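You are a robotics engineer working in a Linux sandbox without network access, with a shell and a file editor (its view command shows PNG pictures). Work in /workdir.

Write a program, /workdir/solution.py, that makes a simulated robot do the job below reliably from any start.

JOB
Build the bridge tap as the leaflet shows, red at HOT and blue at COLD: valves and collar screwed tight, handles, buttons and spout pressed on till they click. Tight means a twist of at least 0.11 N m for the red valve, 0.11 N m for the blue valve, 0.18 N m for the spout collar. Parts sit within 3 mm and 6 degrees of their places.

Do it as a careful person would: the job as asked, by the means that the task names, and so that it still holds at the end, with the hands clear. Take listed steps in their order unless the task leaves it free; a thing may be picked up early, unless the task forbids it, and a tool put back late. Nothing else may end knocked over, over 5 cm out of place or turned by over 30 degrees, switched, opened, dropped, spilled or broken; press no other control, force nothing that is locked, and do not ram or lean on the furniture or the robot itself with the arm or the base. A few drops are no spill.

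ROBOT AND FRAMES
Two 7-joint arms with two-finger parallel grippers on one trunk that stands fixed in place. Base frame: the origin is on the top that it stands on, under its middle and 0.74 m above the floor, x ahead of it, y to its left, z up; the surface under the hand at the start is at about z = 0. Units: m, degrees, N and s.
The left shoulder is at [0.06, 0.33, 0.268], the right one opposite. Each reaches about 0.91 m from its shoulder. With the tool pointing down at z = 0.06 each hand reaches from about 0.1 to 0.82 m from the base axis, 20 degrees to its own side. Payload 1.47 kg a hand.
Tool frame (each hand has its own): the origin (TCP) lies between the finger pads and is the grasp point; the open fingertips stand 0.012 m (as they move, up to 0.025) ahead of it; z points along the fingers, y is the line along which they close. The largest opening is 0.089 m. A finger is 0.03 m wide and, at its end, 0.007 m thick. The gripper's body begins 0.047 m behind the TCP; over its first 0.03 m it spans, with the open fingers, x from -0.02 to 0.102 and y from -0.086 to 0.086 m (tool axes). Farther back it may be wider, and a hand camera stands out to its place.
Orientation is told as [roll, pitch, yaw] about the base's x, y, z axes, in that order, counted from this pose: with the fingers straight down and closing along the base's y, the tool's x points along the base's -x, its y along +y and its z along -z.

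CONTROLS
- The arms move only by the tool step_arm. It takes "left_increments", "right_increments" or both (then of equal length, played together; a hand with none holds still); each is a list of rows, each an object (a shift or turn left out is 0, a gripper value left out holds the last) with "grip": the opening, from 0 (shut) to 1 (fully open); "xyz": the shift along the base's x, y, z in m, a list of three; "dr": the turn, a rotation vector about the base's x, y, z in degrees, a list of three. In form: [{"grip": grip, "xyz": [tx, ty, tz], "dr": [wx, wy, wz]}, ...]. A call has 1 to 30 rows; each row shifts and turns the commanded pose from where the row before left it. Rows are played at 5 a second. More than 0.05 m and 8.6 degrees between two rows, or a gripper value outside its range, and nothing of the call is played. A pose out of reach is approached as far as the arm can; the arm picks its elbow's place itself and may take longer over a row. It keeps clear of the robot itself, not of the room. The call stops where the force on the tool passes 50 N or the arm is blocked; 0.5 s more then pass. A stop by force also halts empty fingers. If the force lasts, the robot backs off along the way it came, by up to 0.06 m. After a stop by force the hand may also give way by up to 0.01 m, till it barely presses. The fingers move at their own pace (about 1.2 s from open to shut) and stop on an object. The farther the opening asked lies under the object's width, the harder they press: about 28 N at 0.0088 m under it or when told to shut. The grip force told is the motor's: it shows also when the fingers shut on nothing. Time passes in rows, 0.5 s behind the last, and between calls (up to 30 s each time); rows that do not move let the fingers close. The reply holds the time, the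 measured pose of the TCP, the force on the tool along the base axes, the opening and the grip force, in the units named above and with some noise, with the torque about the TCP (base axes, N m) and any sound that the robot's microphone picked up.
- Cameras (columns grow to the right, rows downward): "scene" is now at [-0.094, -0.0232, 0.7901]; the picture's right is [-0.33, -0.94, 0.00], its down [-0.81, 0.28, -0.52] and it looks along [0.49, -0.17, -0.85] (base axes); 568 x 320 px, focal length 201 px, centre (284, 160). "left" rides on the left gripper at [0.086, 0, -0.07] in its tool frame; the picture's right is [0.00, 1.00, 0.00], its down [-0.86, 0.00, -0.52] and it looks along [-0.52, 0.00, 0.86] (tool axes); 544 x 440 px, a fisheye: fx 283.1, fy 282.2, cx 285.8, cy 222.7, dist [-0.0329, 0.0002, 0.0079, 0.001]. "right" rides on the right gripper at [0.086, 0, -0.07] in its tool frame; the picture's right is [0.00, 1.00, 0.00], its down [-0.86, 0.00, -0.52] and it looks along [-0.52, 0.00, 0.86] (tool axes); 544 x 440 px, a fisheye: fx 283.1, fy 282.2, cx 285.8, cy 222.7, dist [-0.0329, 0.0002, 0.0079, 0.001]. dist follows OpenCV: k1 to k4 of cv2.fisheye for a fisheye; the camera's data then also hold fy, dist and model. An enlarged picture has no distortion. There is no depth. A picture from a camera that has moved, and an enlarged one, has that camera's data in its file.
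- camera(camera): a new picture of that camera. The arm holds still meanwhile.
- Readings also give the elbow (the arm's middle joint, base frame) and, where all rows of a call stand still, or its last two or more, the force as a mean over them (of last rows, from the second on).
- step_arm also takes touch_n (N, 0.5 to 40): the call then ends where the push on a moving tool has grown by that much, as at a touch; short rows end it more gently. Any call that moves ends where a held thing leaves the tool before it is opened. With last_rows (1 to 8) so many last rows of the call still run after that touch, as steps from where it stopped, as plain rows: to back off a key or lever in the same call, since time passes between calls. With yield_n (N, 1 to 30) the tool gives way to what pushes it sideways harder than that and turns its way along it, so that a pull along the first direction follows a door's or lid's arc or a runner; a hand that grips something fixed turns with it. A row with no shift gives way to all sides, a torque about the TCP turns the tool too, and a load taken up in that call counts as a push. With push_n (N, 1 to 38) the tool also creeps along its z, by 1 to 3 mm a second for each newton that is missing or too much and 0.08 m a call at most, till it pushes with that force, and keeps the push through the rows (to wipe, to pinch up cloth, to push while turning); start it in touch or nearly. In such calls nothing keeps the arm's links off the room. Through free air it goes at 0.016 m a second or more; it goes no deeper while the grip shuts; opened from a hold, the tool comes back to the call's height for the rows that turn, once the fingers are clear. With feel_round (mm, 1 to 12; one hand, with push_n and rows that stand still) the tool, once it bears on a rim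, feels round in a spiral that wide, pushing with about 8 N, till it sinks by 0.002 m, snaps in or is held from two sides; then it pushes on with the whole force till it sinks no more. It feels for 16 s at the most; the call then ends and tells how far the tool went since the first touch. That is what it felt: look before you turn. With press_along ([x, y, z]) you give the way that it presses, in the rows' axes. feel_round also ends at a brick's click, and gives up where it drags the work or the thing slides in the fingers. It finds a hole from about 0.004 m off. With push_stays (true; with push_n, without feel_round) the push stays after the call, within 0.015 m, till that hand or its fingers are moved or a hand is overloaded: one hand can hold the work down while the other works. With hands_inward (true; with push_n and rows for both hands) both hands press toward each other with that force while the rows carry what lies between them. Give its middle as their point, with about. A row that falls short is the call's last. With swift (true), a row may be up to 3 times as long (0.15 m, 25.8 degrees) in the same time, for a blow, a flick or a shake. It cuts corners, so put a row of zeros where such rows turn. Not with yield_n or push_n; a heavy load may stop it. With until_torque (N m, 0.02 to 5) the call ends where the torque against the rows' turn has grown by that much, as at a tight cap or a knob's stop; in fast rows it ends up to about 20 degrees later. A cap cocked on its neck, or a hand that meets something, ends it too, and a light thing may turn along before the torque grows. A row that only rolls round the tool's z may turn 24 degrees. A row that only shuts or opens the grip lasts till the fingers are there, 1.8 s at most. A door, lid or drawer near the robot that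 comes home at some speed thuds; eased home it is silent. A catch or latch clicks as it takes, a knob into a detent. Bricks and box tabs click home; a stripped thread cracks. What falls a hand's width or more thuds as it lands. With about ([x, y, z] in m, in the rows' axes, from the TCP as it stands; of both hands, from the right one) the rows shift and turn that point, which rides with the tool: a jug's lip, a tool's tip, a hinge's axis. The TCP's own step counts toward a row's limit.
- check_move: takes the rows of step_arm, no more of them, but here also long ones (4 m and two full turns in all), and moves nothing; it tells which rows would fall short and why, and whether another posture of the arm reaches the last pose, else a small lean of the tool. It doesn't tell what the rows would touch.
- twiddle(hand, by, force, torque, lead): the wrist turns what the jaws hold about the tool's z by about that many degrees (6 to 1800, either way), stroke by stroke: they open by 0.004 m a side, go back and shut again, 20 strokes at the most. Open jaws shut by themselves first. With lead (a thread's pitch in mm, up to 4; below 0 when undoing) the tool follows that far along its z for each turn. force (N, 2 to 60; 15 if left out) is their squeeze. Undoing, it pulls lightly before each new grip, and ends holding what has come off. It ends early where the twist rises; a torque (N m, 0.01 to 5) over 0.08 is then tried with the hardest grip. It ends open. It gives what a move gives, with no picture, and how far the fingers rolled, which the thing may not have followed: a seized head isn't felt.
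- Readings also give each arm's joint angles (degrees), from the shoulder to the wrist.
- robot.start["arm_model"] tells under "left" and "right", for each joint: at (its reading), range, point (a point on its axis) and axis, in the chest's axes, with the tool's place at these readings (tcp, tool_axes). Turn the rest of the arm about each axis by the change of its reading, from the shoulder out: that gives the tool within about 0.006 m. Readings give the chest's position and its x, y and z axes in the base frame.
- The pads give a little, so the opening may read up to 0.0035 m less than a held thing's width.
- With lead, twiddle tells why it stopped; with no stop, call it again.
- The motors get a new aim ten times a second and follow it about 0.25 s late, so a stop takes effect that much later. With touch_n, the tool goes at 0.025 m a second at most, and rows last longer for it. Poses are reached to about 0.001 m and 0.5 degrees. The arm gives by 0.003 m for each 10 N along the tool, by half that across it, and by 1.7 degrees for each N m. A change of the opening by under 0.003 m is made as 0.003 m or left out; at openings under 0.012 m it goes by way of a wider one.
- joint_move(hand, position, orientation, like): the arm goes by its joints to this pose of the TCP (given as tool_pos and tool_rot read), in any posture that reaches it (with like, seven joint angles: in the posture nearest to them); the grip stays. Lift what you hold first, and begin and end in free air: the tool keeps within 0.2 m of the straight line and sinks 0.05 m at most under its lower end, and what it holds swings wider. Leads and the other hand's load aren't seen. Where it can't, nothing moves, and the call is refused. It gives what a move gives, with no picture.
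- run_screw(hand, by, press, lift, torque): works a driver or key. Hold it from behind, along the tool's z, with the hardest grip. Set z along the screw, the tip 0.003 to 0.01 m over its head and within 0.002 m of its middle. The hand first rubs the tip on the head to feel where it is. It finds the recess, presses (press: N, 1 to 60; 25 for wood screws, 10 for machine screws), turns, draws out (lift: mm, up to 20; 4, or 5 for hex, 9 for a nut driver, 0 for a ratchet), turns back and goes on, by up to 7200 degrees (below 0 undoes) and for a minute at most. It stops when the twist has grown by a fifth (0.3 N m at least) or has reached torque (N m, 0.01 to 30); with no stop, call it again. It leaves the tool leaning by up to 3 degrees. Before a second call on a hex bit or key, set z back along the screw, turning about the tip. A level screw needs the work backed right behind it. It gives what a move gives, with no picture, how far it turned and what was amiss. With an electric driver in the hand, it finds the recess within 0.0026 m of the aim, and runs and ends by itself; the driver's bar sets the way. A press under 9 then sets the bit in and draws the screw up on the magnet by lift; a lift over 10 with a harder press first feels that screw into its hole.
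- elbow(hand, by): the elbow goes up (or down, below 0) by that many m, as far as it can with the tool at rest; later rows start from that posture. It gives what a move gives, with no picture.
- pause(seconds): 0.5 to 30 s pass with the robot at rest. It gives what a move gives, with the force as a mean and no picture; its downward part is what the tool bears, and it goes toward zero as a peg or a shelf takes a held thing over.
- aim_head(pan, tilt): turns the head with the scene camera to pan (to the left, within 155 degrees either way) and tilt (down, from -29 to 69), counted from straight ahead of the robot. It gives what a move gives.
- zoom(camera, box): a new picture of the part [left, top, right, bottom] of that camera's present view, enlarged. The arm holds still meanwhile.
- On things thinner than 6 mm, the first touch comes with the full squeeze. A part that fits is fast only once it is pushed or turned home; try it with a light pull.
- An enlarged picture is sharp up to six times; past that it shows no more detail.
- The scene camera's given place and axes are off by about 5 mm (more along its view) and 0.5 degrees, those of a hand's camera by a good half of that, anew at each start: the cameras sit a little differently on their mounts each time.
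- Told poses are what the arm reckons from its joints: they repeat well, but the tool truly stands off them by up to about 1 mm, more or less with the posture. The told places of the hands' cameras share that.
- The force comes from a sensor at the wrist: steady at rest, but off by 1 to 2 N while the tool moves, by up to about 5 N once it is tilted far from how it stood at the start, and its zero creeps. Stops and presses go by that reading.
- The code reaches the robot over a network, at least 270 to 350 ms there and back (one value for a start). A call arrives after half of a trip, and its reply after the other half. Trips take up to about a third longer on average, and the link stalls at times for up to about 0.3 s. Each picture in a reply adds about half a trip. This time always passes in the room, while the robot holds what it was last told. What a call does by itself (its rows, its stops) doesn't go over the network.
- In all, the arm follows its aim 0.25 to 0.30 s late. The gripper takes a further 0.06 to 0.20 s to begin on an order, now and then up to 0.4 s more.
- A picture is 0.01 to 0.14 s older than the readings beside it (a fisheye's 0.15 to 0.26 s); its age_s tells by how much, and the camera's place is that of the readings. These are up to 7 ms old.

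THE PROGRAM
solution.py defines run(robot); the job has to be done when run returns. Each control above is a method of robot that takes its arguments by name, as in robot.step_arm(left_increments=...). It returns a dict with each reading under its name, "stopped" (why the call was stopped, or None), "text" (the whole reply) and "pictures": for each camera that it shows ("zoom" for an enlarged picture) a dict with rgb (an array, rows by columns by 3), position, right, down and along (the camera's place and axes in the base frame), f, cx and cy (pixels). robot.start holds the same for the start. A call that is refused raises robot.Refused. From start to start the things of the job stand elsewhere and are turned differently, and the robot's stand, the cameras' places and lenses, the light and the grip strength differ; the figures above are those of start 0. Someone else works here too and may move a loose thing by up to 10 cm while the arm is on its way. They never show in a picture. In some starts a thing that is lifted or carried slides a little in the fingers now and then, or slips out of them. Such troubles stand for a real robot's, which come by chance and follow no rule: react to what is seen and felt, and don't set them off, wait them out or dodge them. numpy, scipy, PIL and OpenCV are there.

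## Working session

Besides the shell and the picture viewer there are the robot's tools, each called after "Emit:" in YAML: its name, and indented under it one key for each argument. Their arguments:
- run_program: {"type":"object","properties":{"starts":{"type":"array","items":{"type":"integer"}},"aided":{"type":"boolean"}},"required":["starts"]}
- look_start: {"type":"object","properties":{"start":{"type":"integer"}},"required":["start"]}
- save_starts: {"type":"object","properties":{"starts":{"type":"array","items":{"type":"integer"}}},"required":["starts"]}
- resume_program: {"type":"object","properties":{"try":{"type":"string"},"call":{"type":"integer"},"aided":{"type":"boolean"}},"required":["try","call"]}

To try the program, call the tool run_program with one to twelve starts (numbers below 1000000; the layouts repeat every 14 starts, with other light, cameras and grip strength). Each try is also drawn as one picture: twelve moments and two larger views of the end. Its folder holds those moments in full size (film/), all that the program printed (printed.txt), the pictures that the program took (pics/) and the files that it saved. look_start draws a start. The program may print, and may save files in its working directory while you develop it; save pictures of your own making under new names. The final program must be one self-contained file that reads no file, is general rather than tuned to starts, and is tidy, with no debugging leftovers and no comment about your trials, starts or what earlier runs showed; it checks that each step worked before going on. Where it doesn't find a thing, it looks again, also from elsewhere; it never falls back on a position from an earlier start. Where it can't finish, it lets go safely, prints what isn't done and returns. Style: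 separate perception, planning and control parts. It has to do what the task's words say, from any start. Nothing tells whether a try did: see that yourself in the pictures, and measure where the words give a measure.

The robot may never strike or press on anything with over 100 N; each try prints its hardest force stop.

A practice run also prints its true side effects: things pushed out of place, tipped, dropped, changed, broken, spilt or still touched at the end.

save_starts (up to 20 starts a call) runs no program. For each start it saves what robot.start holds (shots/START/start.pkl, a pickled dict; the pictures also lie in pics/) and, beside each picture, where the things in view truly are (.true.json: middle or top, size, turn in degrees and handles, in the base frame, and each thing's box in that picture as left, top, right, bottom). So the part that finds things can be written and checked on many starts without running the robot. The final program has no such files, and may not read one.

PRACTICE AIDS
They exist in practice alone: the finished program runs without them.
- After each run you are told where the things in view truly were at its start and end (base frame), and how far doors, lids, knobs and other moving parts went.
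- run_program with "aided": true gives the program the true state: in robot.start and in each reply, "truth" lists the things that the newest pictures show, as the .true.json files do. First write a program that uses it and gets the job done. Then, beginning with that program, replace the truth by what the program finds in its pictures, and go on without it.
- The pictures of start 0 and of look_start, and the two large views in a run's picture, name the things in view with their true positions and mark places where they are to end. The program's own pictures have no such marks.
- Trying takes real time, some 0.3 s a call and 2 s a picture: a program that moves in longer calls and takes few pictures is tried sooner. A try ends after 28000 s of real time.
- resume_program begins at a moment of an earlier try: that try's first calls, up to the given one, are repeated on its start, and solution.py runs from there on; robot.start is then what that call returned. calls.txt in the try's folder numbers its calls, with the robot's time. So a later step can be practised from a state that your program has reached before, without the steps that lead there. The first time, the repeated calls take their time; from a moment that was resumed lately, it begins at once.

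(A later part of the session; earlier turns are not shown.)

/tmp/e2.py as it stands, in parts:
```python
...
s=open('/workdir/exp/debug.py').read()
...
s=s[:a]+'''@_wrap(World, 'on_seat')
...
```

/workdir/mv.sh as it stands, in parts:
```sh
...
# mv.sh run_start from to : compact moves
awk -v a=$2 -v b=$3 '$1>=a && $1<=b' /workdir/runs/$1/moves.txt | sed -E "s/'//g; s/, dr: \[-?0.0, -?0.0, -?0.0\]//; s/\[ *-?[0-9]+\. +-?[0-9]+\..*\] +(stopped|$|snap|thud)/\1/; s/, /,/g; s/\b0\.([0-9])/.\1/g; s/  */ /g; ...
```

View /workdir/m.png

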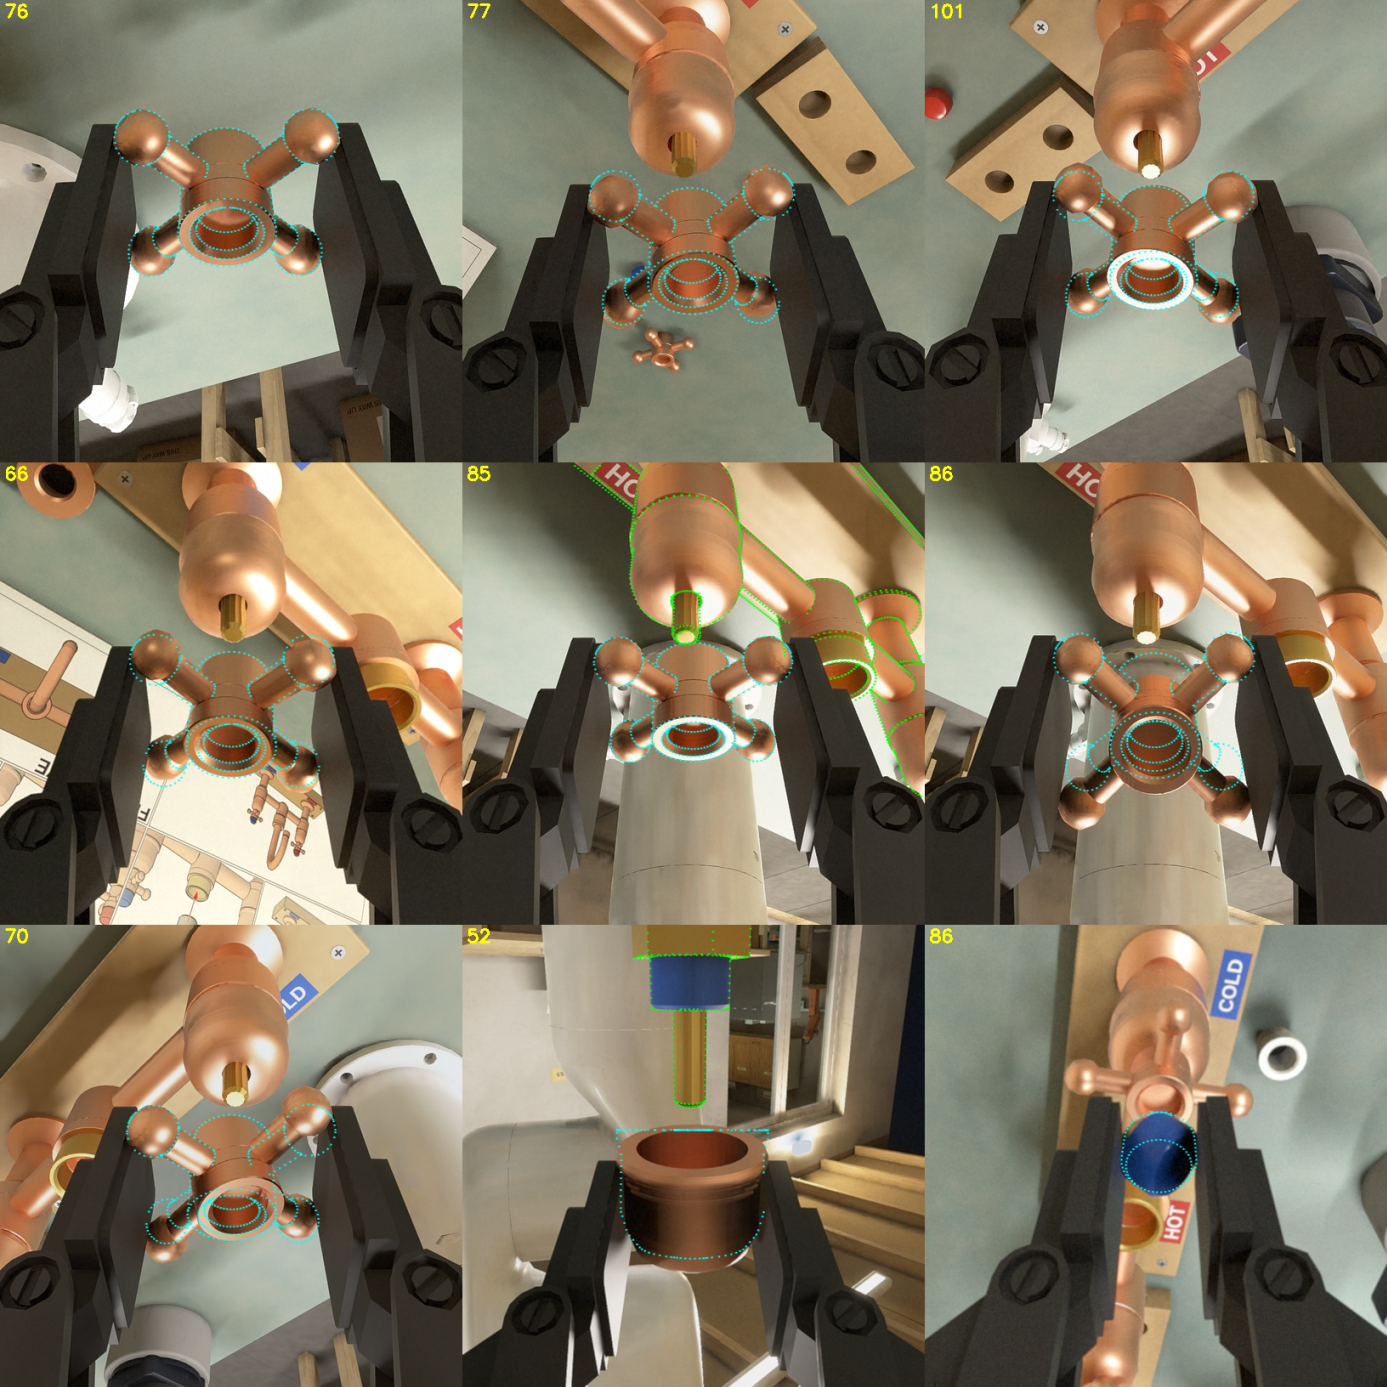

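```bash
cd /workdir && for s in 30 32 33 35 36 37 39 40 41; do for c in $(grep -E "stopped [0-9]+ .*left the tool" runs/030_start$s/out.txt | awk '{print $3}'); do echo "== $s call $c: $(grep -B12 -E "stopped $c " runs/030_start$s/out.txt | grep -E " plan" | tail -1 | sed 's/  */ /g' | cut -c1-110)"; awk -v c=$c '$1>=c-2 && $1<=c' runs/030_start$s/moves.txt | sed -E "s/'//g; s/\{.*\}\)//; s/lag.*M \[[^]]*\]//; s/\[ *-?[0-9]+\. +-?[0-9]+\.[^]]*\]//g; s/, /,/g; s/  */ /g; s/\b0\.([0-9])/.\1/g; s/the held.*//" | cut -c1-150; done; done
```

```text
== 30 call 207:  368.0 plan [375.0 -158.2 12.0] tilt 91 right direct cost 2.0 gap 39.8 lean 1/90 1.3s
205 381.8 step r (10, {touch_n: 7} | [.3717,-.1576,.0308] [-.2,.2,-.5] .0395 .0 
206 383.3 step r (1, | [.3724,-.1581,.0311] [-.2,.1,-.5] .0277 28.0 
207 385.0 step r (5, | [.3717,-.1581,.0801] [-.2,.1,-.5] .0 12.5 stopped in row 5 (right hand): 
== 30 call 911: 1566.0 plan [319.9 -667.0 92.1] tilt 1 right direct cost 1.5 gap 34.0 lean 14/15 2.6s
909 1572.0 join r | [.2867,-.6084,.2089] [.0,-13.6,-60.1] .0165 .0 
910 1573.2 join r | [.2866,-.6083,.1604] [.2,-13.8,-60.4] .0168 1.2 
911 1574.3 step r (1, | [.2859,-.6087,.1584] [.1,-13.7,-60.4] .0232 1.2 stopped in row 1 (right hand): 
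== 30 call 912: 1566.0 plan [319.9 -667.0 92.1] tilt 1 right direct cost 1.5 gap 34.0 lean 14/15 2.6s
910 1573.2 join r | [.2866,-.6083,.1604] [.2,-13.8,-60.4] .0168 1.2 
911 1574.3 step r (1, | [.2859,-.6087,.1584] [.1,-13.7,-60.4] .0232 1.2 stopped in row 1 (right hand): 
912 1575.8 step l (5, | [.3886,.5609,.3979] [-.1,2.0,-145.2] .0308 .1 stopped in row 2 (right hand): 
== 30 call 928: 1598.9 plan [321.7 -669.7 91.3] tilt 3 right direct cost 1.6 gap 34.0 lean 13/15 6.4s
926 1609.6 join r | [.3247,-.6098,.2154] [19.7,-3.5,-164.5] .0165 .0 
927 1613.8 join r | [.2865,-.6121,.1586] [.7,-12.7,-59.4] .0235 .1 
928 1615.4 step r (1, | [.2866,-.6128,.1595] [.7,-12.7,-59.3] .0179 .0 stopped in row 1 (right hand): 
== 32 call 530: 1023.7 plan [305.8 136.6 7.8] tilt 0 left direct cost 1.0 gap 31.0 lean 0/0 1.0s
529 1048.0 join l | [.3049,.1358,.1501] [.0,.2,-.1] .0187 27.6 
530 1049.6 join l | [.3102,.0496,.1587] [.5,.9,-6.7] .0 22.1 thud stopped (left hand): 
== 33 call 284:  558.0 plan [56.0 -175.5 15.5] tilt 0 left direct cost 1.7 gap 49.5 lean 0/0 5.9s
282 598.4 step l (5, | [.0473,-.1675,.0794] [.1,.0,139.8] .0364 28.1 
284 604.0 join l | [.0501,-.0876,.1602] [.1,.0,139.8] .0 15.9 thud stopped (left hand): 
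== 35 call 310: 
309 599.6 step r (1, | [.2285,-.3405,.1532] [-.2,.2,18.5] .0187 16.3 
310 601.8 join r | [.2418,-.3371,.18] [.1,-.1,18.7] .016 .1 stopped (right hand): 
== 35 call 818: 1625.0 plan [370.3 -635.7 92.1] tilt 1 right direct cost 1.3 gap 34.0 lean 14/15 3.0s
816 1640.3 step r (1, | [.3743,-.568,.1606] [.0,-13.7,-92.8] .0339 .2 
818 1644.6 step r (1, | [.3742,-.5677,.1603] [.1,-13.7,-92.7] .0156 .0 stopped in row 1 (right hand): 
== 36 call 214:  373.9 plan [86.7 -152.4 41.1] tilt 0 right direct cost 2.4 gap 39.8 lean 15/15 5.0s
212 399.3 step r (10, {touch_n: 7} | [.0841,-.1466,.0506] [.0,-15.6,131.6] .0399 .1 
213 401.0 step r (1, | [.0844,-.1464,.0509] [-.3,-15.6,131.7] .0244 28.0 
214 402.8 step r (5, | [.0839,-.1475,.1011] [-.4,-15.6,131.7] .0 14.8 stopped in row 5 (right hand): 
== 36 call 567: 1013.0 plan [114.6 -69.5 7.8] tilt 0 right direct cost 1.6 gap 31.0 lean 0/0 1.4s
565 1028.7 step r (10, {touch_n: 7} | [.115,-.0698,.0296] [-.1,.0,.1] .0309 .0 
566 1030.4 step r (1, | [.115,-.0696,.0299] [-.1,-.1,.1] .0189 28.1 
567 1032.2 step r (5, | [.1154,-.0697,.0803] [.0,-.1,.1] .0 15.9 stopped in row 5 (right hand): 
== 36 call 1033: 2195.6 plan [351.6 -101.7 7.8] tilt 180 right RELAY>180 cost 2.0 gap 26.0 lean 0/180 28.2s
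1031 2254.6 step r (5, | [.3522,-.0997,.0772] [.0,-.3,-152.6] .0189 27.7 
1033 2257.6 join r | [.4098,-.1574,.0793] [-.2,-.3,-117.5] .0 23.1 stopped (right hand): 
== 37 call 1160: 2271.5 plan [90.8 -719.4 15.5] tilt 0 right direct cost 2.7 gap 49.5 lean 0/0 3.0s
1158 2292.2 step r (5, | [.0993,-.7108,.0798] [-.1,-.1,40.0] .036 27.7 
1160 2295.0 join r | [.1007,-.7108,.1502] [-.1,-.1,40.0] .0 16.1 thud stopped (right hand): 
== 37 call 1190: 2323.0 plan [162.3 -662.9 15.5] tilt 0 right direct cost 2.9 gap 49.5 lean 0/0 8.7s
1188 2349.8 step r (10, {touch_n: 7} | [.1735,-.6608,.0294] [-.1,.0,-179.9] .0496 .1 
1189 2351.3 step r (1, | [.1735,-.6609,.0296] [.0,.1,-179.9] .0372 27.9 
1190 2353.4 step r (5, | [.1737,-.661,.0793] [.0,.1,-179.9] .0044 1.1 stopped in row 5 (right hand): 
== 39 call 185:  315.5 plan [119.2 -13.2 12.3] tilt 89 left RELAY>90 cost 0.9 gap 39.8 lean 16/105 3.6s
184 349.5 step l (2, {touch_n: 3} | [.2909,-.0332,.0511] [-.5,-14.8,134.9] .0275 27.6 
185 351.3 step l (9, {touch_n: 2.5} | [.292,-.0355,.0465] [-.5,-14.6,134.9] .0164 27.8 stopped in row 5 (left hand): 
== 39 call 187:  315.5 plan [119.2 -13.2 12.3] tilt 89 left RELAY>90 cost 0.9 gap 39.8 lean 16/105 3.6s
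185 351.3 step l (9, {touch_n: 2.5} | [.292,-.0355,.0465] [-.5,-14.6,134.9] .0164 27.8 stopped in row 5 (left hand): 
186 353.2 step l (5, | [.2922,-.0356,.0469] [-.5,-14.6,134.9] .0155 27.7 
187 354.6 step l (10, {touch_n: 15} | [.291,-.035,.0552] [-.5,-14.8,134.9] .0 21.4 stopped in row 3 (left hand): 
== 40 call 69:  108.9 plan [238.3 -78.7 12.1] tilt 90 right RELAY>90 cost 0.8 gap 79.0 lean 15/85 1.7s
67 131.7 step r (5, | [.2379,-.076,.0742] [.6,-15.3,-88.3] .0644 26.5 
69 133.8 join r | [.2467,-.0743,.0746] [.9,-14.5,-84.6] .038 1.0 stopped (right hand): 
== 40 call 241:  410.0 plan [144.0 46.2 12.1] tilt 91 right RELAY>90 cost 0.9 gap 79.0 lean 1/90 4.4s
239 446.9 step r (5, | [.1447,.0472,.0731] [-.4,-.8,-34.6] .0644 26.8 
241 450.2 join r | [.3684,-.1218,.0741] [.3,.2,-22.8] .036 2.1 stopped (right hand): 
== 40 call 302:  540.2 plan [382.7 -128.3 12.0] tilt 91 left direct cost 2.2 gap 39.8 lean 1/90 1.6s
300 557.3 step l (10, {touch_n: 7} | [.3833,-.1288,.0303] [-.2,.7,94.4] .0403 .0 
301 559.0 step l (1, | [.3832,-.1288,.0305] [-.2,.7,94.4] .0275 28.0 
302 560.8 step l (5, | [.3834,-.1288,.0808] [-.2,.8,94.4] .0 9.4 stopped in row 5 (left hand): 
== 41 call 173:  351.2 plan [127.6 59.1 11.9] tilt 92 left RELAY>90 cost 1.3 gap 79.0 lean 16/85 3.5s
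171 380.0 step l (10, {touch_n: 7} | [.1297,.0598,.0241] [-.9,-15.7,-176.2] .0784 .1 
172 382.5 step l (1, | [.1299,.0595,.0248] [-.9,-15.7,-176.2] .0644 27.4 
173 385.0 step l (5, | [.1299,.0597,.0739] [-1.0,-15.3,-176.1] .0101 1.6 stopped in row 5 (left hand): 
== 41 call 517: 1048.2 plan [263.9 201.6 11.0] tilt 0 right direct cost 2.5 gap 57.5 lean 0/0 0.4s
515 1079.5 step r (10, {touch_n: 7} | [.2646,.2023,.0266] [.1,.1,-105.3] .0577 .1 
516 1082.0 step r (1, | [.2647,.2022,.0268] [.1,.1,-105.3] .0441 26.9 
517 1084.1 step r (5, | [.2649,.2019,.0767] [.1,.2,-105.3] .0226 1.2 stopped in row 5 (right hand): 
```

```bash
cd /workdir && cat > seg.sh <<'E'
#!/bin/bash
# seg.sh run t0 t1 [drop regex]
awk -v a=$2 -v b=$3 '$1+0>=a && $1+0<=b' runs/$1/out.txt | grep -v -E "REFUSED|heard thud|${4:-zzzz}" | sed -E "s/  */ /g;s/'//g;s/, /,/g;s/ \| missing *$//;s/; the commanded.*//;s/-0\.0/0/g;s/\b0\.0\b/0/g;s/\[do,/[/;s/ [0-9.]+s( |$)/ /" | cut -c1-${W:-130}
E
chmod +x seg.sh; ./seg.sh 030_start33 604 1070 "align|on_seat"; echo; ./seg.sh 030_start36 1032 2330 "align|on_seat|held" | head -90
```

```text
 604.0 stopped 284 stopped (left hand): the held thing left the tool
 604.0 TROUBLE the valve shroud slipped out of the fingers [bring,insert,carry,send,travel,follow,<genexpr>,swing,checked] call 28
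 639.4 view 42 valve shroud(fallen) 0.49
 649.3 view 43 valve shroud(fallen) 1.60
 649.3 plan [118.9 -120.7 15.5] tilt 180 right RELAY>93 cost 2.3 gap 49.5 lean 30/150 
 688.5 view 44 valve shroud(fallen) 1.57
 688.5 again [0.9 -0.7 0][0 0 0]
 703.1 held 45 [-3.0 -0.1 6.0][0.1 10.8 0] 0.50
 703.1 picked gap 0.0364 27.6
 716.6 held 46 [-2.6 0.1 2.3][0 0 0] 0.69
 739.6 view 47 valve shroud(fallen) 1.61
 739.6 plan [366.6 -163.1 19.7] tilt 89 right direct cost 2.0 gap 49.5 lean 14/75 
 755.6 view 48 valve shroud(fallen) 1.56
 755.6 again [-0.6 -1.7 0][0.2 0 0.3]
 766.0 held 49 [-1.7 0.1 1.6][-0.1 0.4 0.2] 0.57
 766.0 picked gap 0.036 27.7
 777.3 held 50 [-0.9 0.1 -0.4][0 3.6 0.1] 0.35
 777.3 held 51 [-0.1 0 0.1][0 0.2 0] 0.52
 781.4 held 52 [4.5 0 1.3][0 -18.2 0.1] 0.58
 784.0 held 53 [2.4 0 -3.7][0 0.2 0] 0.47
 784.0 held 54 [2.0 0 -3.1][0 0.1 0] 0.48
 784.0 TROUBLE the valve shroud was not made out in the fingers [bring,insert,aim] call 357
 789.9 held 55 [2.3 0 -3.6][0 0.2 0] 0.48
 799.2 held 56 [0.9 0.1 -1.1][0 -0.1 0] 0.46
 833.0 view 58 blue button 1.78,red button 1.79,valve shroud(fallen) 1.48
 833.0 plan [366.0 -58.6 18.8] tilt 94 right direct cost 2.3 gap 49.5 lean 4/90 
 853.0 view 59 
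 853.0 NOT THERE
 866.9 view 60 red button 1.82,blue button 1.78,valve shroud(fallen) 0.29
 866.9 plan [367.5 -56.5 15.5] tilt 180 left RELAY>93 cost 2.0 gap 49.5 lean 30/150 
 910.4 view 61 valve shroud(fallen) 1.45,blue button 1.65,red button 1.72
 910.4 NOT AS PLANNED [-9.1 14.6 -11.3][-42.8 -79.6 -44.9]
 910.4 plan [366.9 -54.8 19.0] tilt 93 left direct cost 1.8 gap 49.5 lean 18/75 
 921.9 view 62 valve shroud(fallen) 1.47,red button 1.75,blue button 1.57
 921.9 again [-0.1 -0.8 0][-0.3 -0.3 1.8]
 934.2 held 63 [1.8 -0.1 -7.2][0 -20.2 0.1] 0.85
 934.2 picked gap 0.036 27.7
 934.2 TROUBLE the valve shroud cannot be set down as it is held [bring,insert,carry] call 415
 937.3 held 64 [-0.2 0 0][0 -0.5 0] 0.85
 943.1 held 65 [3.4 0 -1.3][0 -4.2 0] 0.85
 992.3 view 67 valve shroud(fallen) 1.74
 992.3 plan [366.3 -154.7 18.8] tilt 94 left direct cost 2.3 gap 49.5 lean 19/75 
1018.4 view 68 valve shroud(fallen) 1.62
1018.4 again [-0.7 1.4 -0.1][-2.6 2.6 -0.5]
1029.0 held 69 [-1.6 0 0.6][0 3.9 0] 0.54
1029.0 picked gap 0.036 28.3
1041.5 held 70 [5.0 -0.1 -0.2][0 2.2 -0.2] 0.49
1041.5 held 71 [5.3 0 1.0][0 -1.3 -0.1] 0.65
1046.5 held 72 [0.3 -0.1 -0.5][0 -0.3 0] 0.68
1056.6 lower l steps 1 foot [229.3 -239.4 115.8] off [-0.2 0.4 -0.2] F [ 0.3 -0. 0. ]
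1065.7 ===== cross handle at HOT call 482

1032.2 TROUBLE the blue index button slipped out of the fingers [bring,pick,glide,move,play,checked] call 567
1053.6 view 92 valve block 1.79,blue button(fallen) 1.84
1057.8 view 93 valve block 0.68,blue button(fallen) 1.83
1057.8 plan [118.9 -35.9 7.8] tilt 180 right RELAY>180 cost 2.3 gap 26.0 lean 0/180 
1078.3 view 94 blue button(fallen) 1.78
1078.3 again [0.4 -0.7 0][0 0 0]
1087.0 picked gap 0.0189 27.8
1118.9 view 97 blue button(fallen) 1.82
1118.9 plan [352.2 -99.7 7.8] tilt 180 left RELAY>180 cost 1.9 gap 26.0 lean 0/180 
1168.0 view 98 blue button(fallen) 1.79
1168.0 again [-1.8 -1.3 0][0 0 0]
1177.0 picked gap 0.0189 27.4
1203.7 view 101 blue button(fallen) 1.89
1203.7 plan [421.3 -177.6 7.8] tilt 180 left RELAY>180 cost 1.8 gap 26.0 lean 0/180 
1239.8 view 102 blue button(fallen) 1.80
1239.8 again [-0.4 -0.7 0][0 0 0]
1248.4 picked gap 0.0189 27.5
1273.5 view 105 blue button(fallen) 1.86
1273.5 plan [351.8 -102.0 7.8] tilt 180 right RELAY>180 cost 2.0 gap 26.0 lean 0/180 
1321.7 view 106 blue button(fallen) 1.80
1321.7 again [0.9 1.3 0][0 0 0]
1330.2 picked gap 0.0185 28.6
1354.8 view 109 blue button(fallen) 1.87
1354.8 plan [418.9 -174.2 7.8] tilt 180 right RELAY>180 cost 1.7 gap 26.0 lean 0/180 
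1389.0 view 110 blue button(fallen) 1.79
1389.0 again [0.4 -2.2 0][0 0 0]
1398.6 picked gap 0.0189 27.7
1423.3 view 113 blue button(fallen) 1.85
1423.3 plan [349.3 -100.5 7.8] tilt 180 left RELAY>180 cost 2.0 gap 26.0 lean 0/180 
1468.2 view 114 blue button(fallen) 1.79
1468.2 again [1.4 -0.6 0][-0.3 -0.1 0]
1477.3 picked gap 0.0189 27.9
1501.9 view 117 blue button(fallen) 1.90
1501.9 plan [422.2 -176.9 7.8] tilt 180 left RELAY>180 cost 1.7 gap 26.0 lean 0/180 
1538.1 view 118 blue button(fallen) 1.80
1538.1 again [-0.4 -0.3 0][0 0 0]
1547.2 picked gap 0.0189 27.7
1572.8 view 121 blue button(fallen) 1.88
1572.8 plan [352.2 -101.4 7.8] tilt 180 right RELAY>180 cost 2.0 gap 26.0 lean 0/180 
1623.3 view 122 blue button(fallen) 1.80
1623.3 again [0.6 1.2 0][0 0 0]
1632.5 picked gap 0.0185 28.8
1650.1 TROUBLE the blue index button could not be picked up [bring] call 809
1672.2 view 126 blue button(fallen) 1.86
1672.2 plan [419.9 -173.1 7.8] tilt 180 right RELAY>180 cost 1.8 gap 26.0 lean 0/180 
1708.4 view 127 blue button(fallen) 1.79
1708.4 again [0.6 -2.4 0][0 0 0]
1717.0 picked gap 0.0189 27.9
1742.1 view 130 blue button(fallen) 1.83
1742.1 plan [350.3 -100.6 7.8] tilt 180 left RELAY>180 cost 2.0 gap 26.0 lean 0/180 
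1787.5 view 131 blue button(fallen) 1.79
1787.5 again [0.9 -0.5 0][0.3 0 0]
1796.3 picked gap 0.0189 27.9
1821.2 view 134 blue button(fallen) 1.87
1821.2 plan [422.2 -177.7 7.8] tilt 180 left RELAY>180 cost 1.8 gap 26.0 lean 0/180 
1857.9 view 135 blue button(fallen) 1.81
1857.9 again [-0.1 -0.5 0][0 0 0]
1866.7 picked gap 0.0189 27.8
1892.1 view 138 blue button(fallen) 1.87
1892.1 plan [352.5 -102.0 7.8] tilt 180 right RELAY>180 cost 2.0 gap 26.0 lean 0/180 
1940.4 view 139 blue button(fallen) 1.79
1940.4 again [0.8 1.4 0][0 0 0]
1949.2 picked gap 0.0185 27.4
1975.1 view 142 blue button(fallen) 1.84
1975.1 plan [423.3 -174.6 7.8] tilt 180 right RELAY>180 cost 1.7 gap 26.0 lean 0/180 
2011.3 view 143 blue button(fallen) 1.80
2011.3 again [-0.6 -0.8 0][0 0 0]
2020.5 picked gap 0.0189 28.4
2046.3 view 146 blue button(fallen) 1.82
2046.3 plan [353.5 -101.0 7.8] tilt 180 left RELAY>180 cost 1.9 gap 26.0 lean 0/180 
2094.7 view 147 blue button(fallen) 1.79
2094.7 again [-2.2 -0.3 0][0 0 0]
2103.8 picked gap 0.0189 28.0
2130.3 view 150 blue button(fallen) 1.90
2130.3 plan [422.7 -178.6 7.8] tilt 180 left RELAY>180 cost 1.8 gap 26.0 lean 0/180 
2163.1 view 151 blue button(fallen) 1.81
2163.1 again [-0.4 0.2 0][0 0 0]
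2172.0 picked gap 0.0189 27.9
2195.6 view 154 blue button(fallen) 1.88
2195.6 plan [351.6 -101.7 7.8] tilt 180 right RELAY>180 cost 2.0 gap 26.0 lean 0/180 
2246.0 view 155 blue button(fallen) 1.80
2246.0 again [0.6 1.4 0][0 0 0]
2254.6 picked gap 0.0189 27.7
2257.6 TROUBLE the blue index button slipped out of the fingers [bring,put_down,carry,send,travel,follow,<genexpr>,swing,checked] 
2279.7 view 158 blue button 1.83
2283.4 view 159 blue button 1.81
2283.4 plan [400.7 -171.0 7.8] tilt 0 right direct cost 0.7 gap 31.0 lean 0/0 
2291.7 view 160 blue button 1.83
2291.7 again [-0.4 -1.3 0][0 0 0]
2300.8 picked gap 0.0189 28.0
```

```bash
cd /workdir && ./seg.sh 030_start32 1049 1340 "align" ; echo; ./seg.sh 030_start40 1540 1676 "align|File|\^|~"|head -32;  echo; ./seg.sh 030_start34 320 440 "align|on_seat"; ./seg.sh 030_start34 1100 1260 "align|held|on_seat"; ./seg.sh 030_start38 950 1120 "align|held|on_seat"
```

```text
1049.6 stopped 530 stopped (left hand): the held thing left the tool
1049.6 TROUBLE the blue index button slipped out of the fingers [bring,insert,carry,send,travel,follow,<genexpr>,swing,checked] ca
1059.8 on_seat 79 None 0.24 0.55
1073.1 view 80 blue button 1.66
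1077.8 view 81 blue button 1.69
1077.8 plan [337.2 81.8 7.8] tilt 0 right direct cost 1.1 gap 31.0 lean 0/0 
1102.3 view 82 blue button 1.68
1102.3 again [-2.1 1.6 0][0 0 0]
1115.9 held 83 [-1.8 0 1.5][0 -6.6 0] 0.50
1115.9 picked gap 0.0196 28.4
1127.2 held 84 [-1.5 0 1.5][0 0.1 0] 0.49
1127.2 held 85 [-1.4 0 1.5][0 -0.2 0] 0.54
1131.8 held 86 [0.3 0 -0.1][0 0.6 0] 0.45
1131.8 held 87 [0.4 0 -0.2][0 0.7 0] 0.47
1131.8 TROUBLE the blue index button was not made out in the fingers [bring,insert,aim] call 570
1142.5 held 88 [0 -0.1 0][0 0 0] 0.59
1150.4 held 89 [0 0 -0.1][0 0.2 0] 0.56
1174.5 on_seat 90 None 0.16 0.61
1181.8 view 91 blue button 1.66
1181.8 plan [366.7 -88.1 7.8] tilt 0 right direct cost 0.8 gap 31.0 lean 0/0 
1190.6 view 92 blue button 1.69
1190.6 again [-0.7 0 0][0 0 0]
1201.2 held 93 [-0.2 -0.1 1.3][0 -0.3 0] 0.56
1201.2 picked gap 0.0196 27.9
1208.6 held 94 [0.2 -0.1 0][0 -0.1 0] 0.58
1212.2 held 95 [-1.2 -0.1 1.1][0.1 -0.2 0] 0.54
1217.3 lower r steps 0 foot [230.3 -139.5 167.9] off [0.3 -0.4 -0.6] F [ 0.7 -0.3 0.9]
1226.1 on_seat 96 [-0.1 0 1.8][-0.1 -0.1 0] 0.70 0.22
1233.4 on_seat 97 [-0.4 -0.1 6.3][14.0 -8.9 0.1] 0.47 0.24 0.78
1233.4 TROUBLE the blue index button at COLD does not sit right [press,check] call 625
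1248.1 on_seat 98 [0 0 -1.4][-0.1 0.1 0] 0.53 0.24
1255.8 on_seat 99 [0 0 -1.5][0 0.1 0] 0.55 0.24
1288.0 NO CLICK from z [212.2] by [0.8 0.4 -0.1]
1289.7 on_seat 100 [0 0 1.4][-0.1 0 0] 0.56 0.26
1289.7 TROUBLE the blue index button at COLD did not click [press] call 655
1300.7 on_seat 101 [0 0 2.3][0 0.1 0] 0.61 0.26
1307.0 on_seat 102 [0 0 1.8][0 0.1 0] 0.63 0.25
1328.9 heard snap F [-3.8,-2.8,25.7]
1330.6 pressed from z [212.2] by [0.1 -1.1 -5.3]
1332.2 on_seat 103 [-0.2 -0.1 -1.5][0.3 -0.4 0] 0.80 0.21
1332.2 ===== nylon bush call 681

1547.0 held 115 [-3.5 -0.1 2.8][0 -3.3 0] 0.56
1547.0 picked gap 0.0188 27.5
1557.6 held 116 [0.5 0 -0.4][0 1.0 0] 0.72
1559.8 held 117 [-0.8 0 0.1][0 -3.1 0] 0.52
1561.8 held 118 [0.4 0 0][0 1.4 0] 0.67
1576.5 lower l steps 7 foot [231.1 -338.0 169.8] off [0 0.2 1.3] F [-0. -0.5 0.7]
1584.6 on_seat 119 [-0.6 -0.1 2.6][-9.9 15.2 -0.2] 0.45 0.24 0.57
1584.6 TROUBLE the blue index button at COLD does not sit right [bring,insert,check] call 916
1611.7 on_seat 120 [0 0 1.9][0.1 -0.1 0] 0.74 0.28
1616.9 on_seat 121 [-0.1 0 2.2][0 -0.1 0] 0.71 0.28
1638.6 NO CLICK from z [212.1] by [2.2 1.3 -0.4]
1640.0 on_seat 122 [0 0 1.8][0 -0.1 0] 0.66 0.32
1640.0 TROUBLE the blue index button at COLD did not click [press] call 951
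1649.0 on_seat 123 [0 0 1.4][-0.1 -0.1 0] 0.66 0.31
1654.1 on_seat 124 [0 0 1.5][-0.1 -0.1 0] 0.64 0.31
1674.4 NO CLICK from z [211.8] by [-0.1 -0.2 -0.1]
1675.9 on_seat 125 [0 0 1.5][0 0.1 0] 0.63 0.32
1675.9 TROUBLE the blue index button at COLD did not click [press] call 976
1675.9 Traceback (most recent call last):
1675.9 END troubles 9 MB 622 cpu 162

 344.3 view 28 blue valve 1.58
 344.3 again [1.6 1.4 0.3][0.3 -0.9 0]
 349.5 TROUBLE the right hand fell short [bring,pick,creep] call 181
 391.1 view 30 valve block 0.56,blue valve 1.64
 391.1 plan [52.5 221.8 12.0] tilt 92 right direct cost 3.5 gap 34.8 lean 32/60 
 421.9 view 31 blue valve 1.58
 421.9 NOT AS PLANNED [1.2 1.6 -1.1][-0.8 2.0 0.2]
 421.9 plan [53.7 223.3 12.1] tilt 90 right direct cost 3.2 gap 34.8 lean 30/60 
 432.6 view 32 blue valve 1.58
 432.6 again [-0.1 0 0][0 0 0.1]
 437.3 TROUBLE the right hand fell short [bring,pick,creep] call 218
1101.5 picked gap 0.0288 27.3
1129.3 STUCK r steps 7 foot [230.7 -48.3 127.5] off [0.3 0.3 8.5] F [-0. 0.4 0.1]
1144.3 STUCK r steps 7 foot [230.6 -48.2 127.7] off [0.3 0.5 8.7] F [0.6 0.4 0.5]
1159.2 STUCK r steps 7 foot [231.9 -48.7 128.5] off [-1.1 0.1 9.5] F [0.2 0.1 0.2]
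1176.1 STUCK r steps 7 foot [230.3 -47.6 127.5] off [1.2 0.1 8.5] F [0.1 0.2 0.6]
1191.0 STUCK r steps 7 foot [230.2 -48.7 126.9] off [0.4 1.0 7.9] F [ 0.1 -0. 0.5]
1206.1 STUCK r steps 7 foot [233.1 -46.7 129.2] off [-0.6 -2.4 10.2] F [ 0.2 -0.2 0.3]
1209.0 TROUBLE the nylon bush did not go in [bring,insert] call 677
1244.7 view 96 nylon bush 1.75
1244.7 plan [345.3 -47.1 12.6] tilt 0 left direct cost 0.9 gap 42.0 lean 0/0 
 953.4 view 81 nylon bush 1.72
 953.4 again [0.6 0.2 0][0 0 0]
 962.0 picked gap 0.0292 27.7
 984.4 STUCK l steps 7 foot [230.1 -49.4 127.2] off [0.6 0.1 8.2] F [ 0.2 -0.1 0.2]
 999.0 STUCK l steps 7 foot [230.0 -49.4 127.2] off [0.7 0.1 8.2] F [0.4 0.1 0.7]
1013.8 STUCK l steps 7 foot [231.7 -51.3 128.1] off [-1.7 -0.3 9.1] F [ 0.3 -0.2 0.5]
1030.6 STUCK l steps 7 foot [229.5 -48.7 126.3] off [1.8 0.3 7.3] F [0.4 0. 0.3]
1045.0 STUCK l steps 7 foot [229.7 -49.8 127.4] off [0.5 0.7 8.4] F [0.3 0.2 0.4]
1059.5 STUCK l steps 7 foot [231.8 -50.0 128.3] off [-0.5 -1.1 9.3] F [ 0.1 -0.2 0.6]
1061.0 TROUBLE the nylon bush did not go in [bring,insert] call 653
1099.1 view 94 nylon bush 1.79
1099.1 plan [375.5 87.2 12.5] tilt 0 right direct cost 1.0 gap 42.0 lean 0/0 
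```

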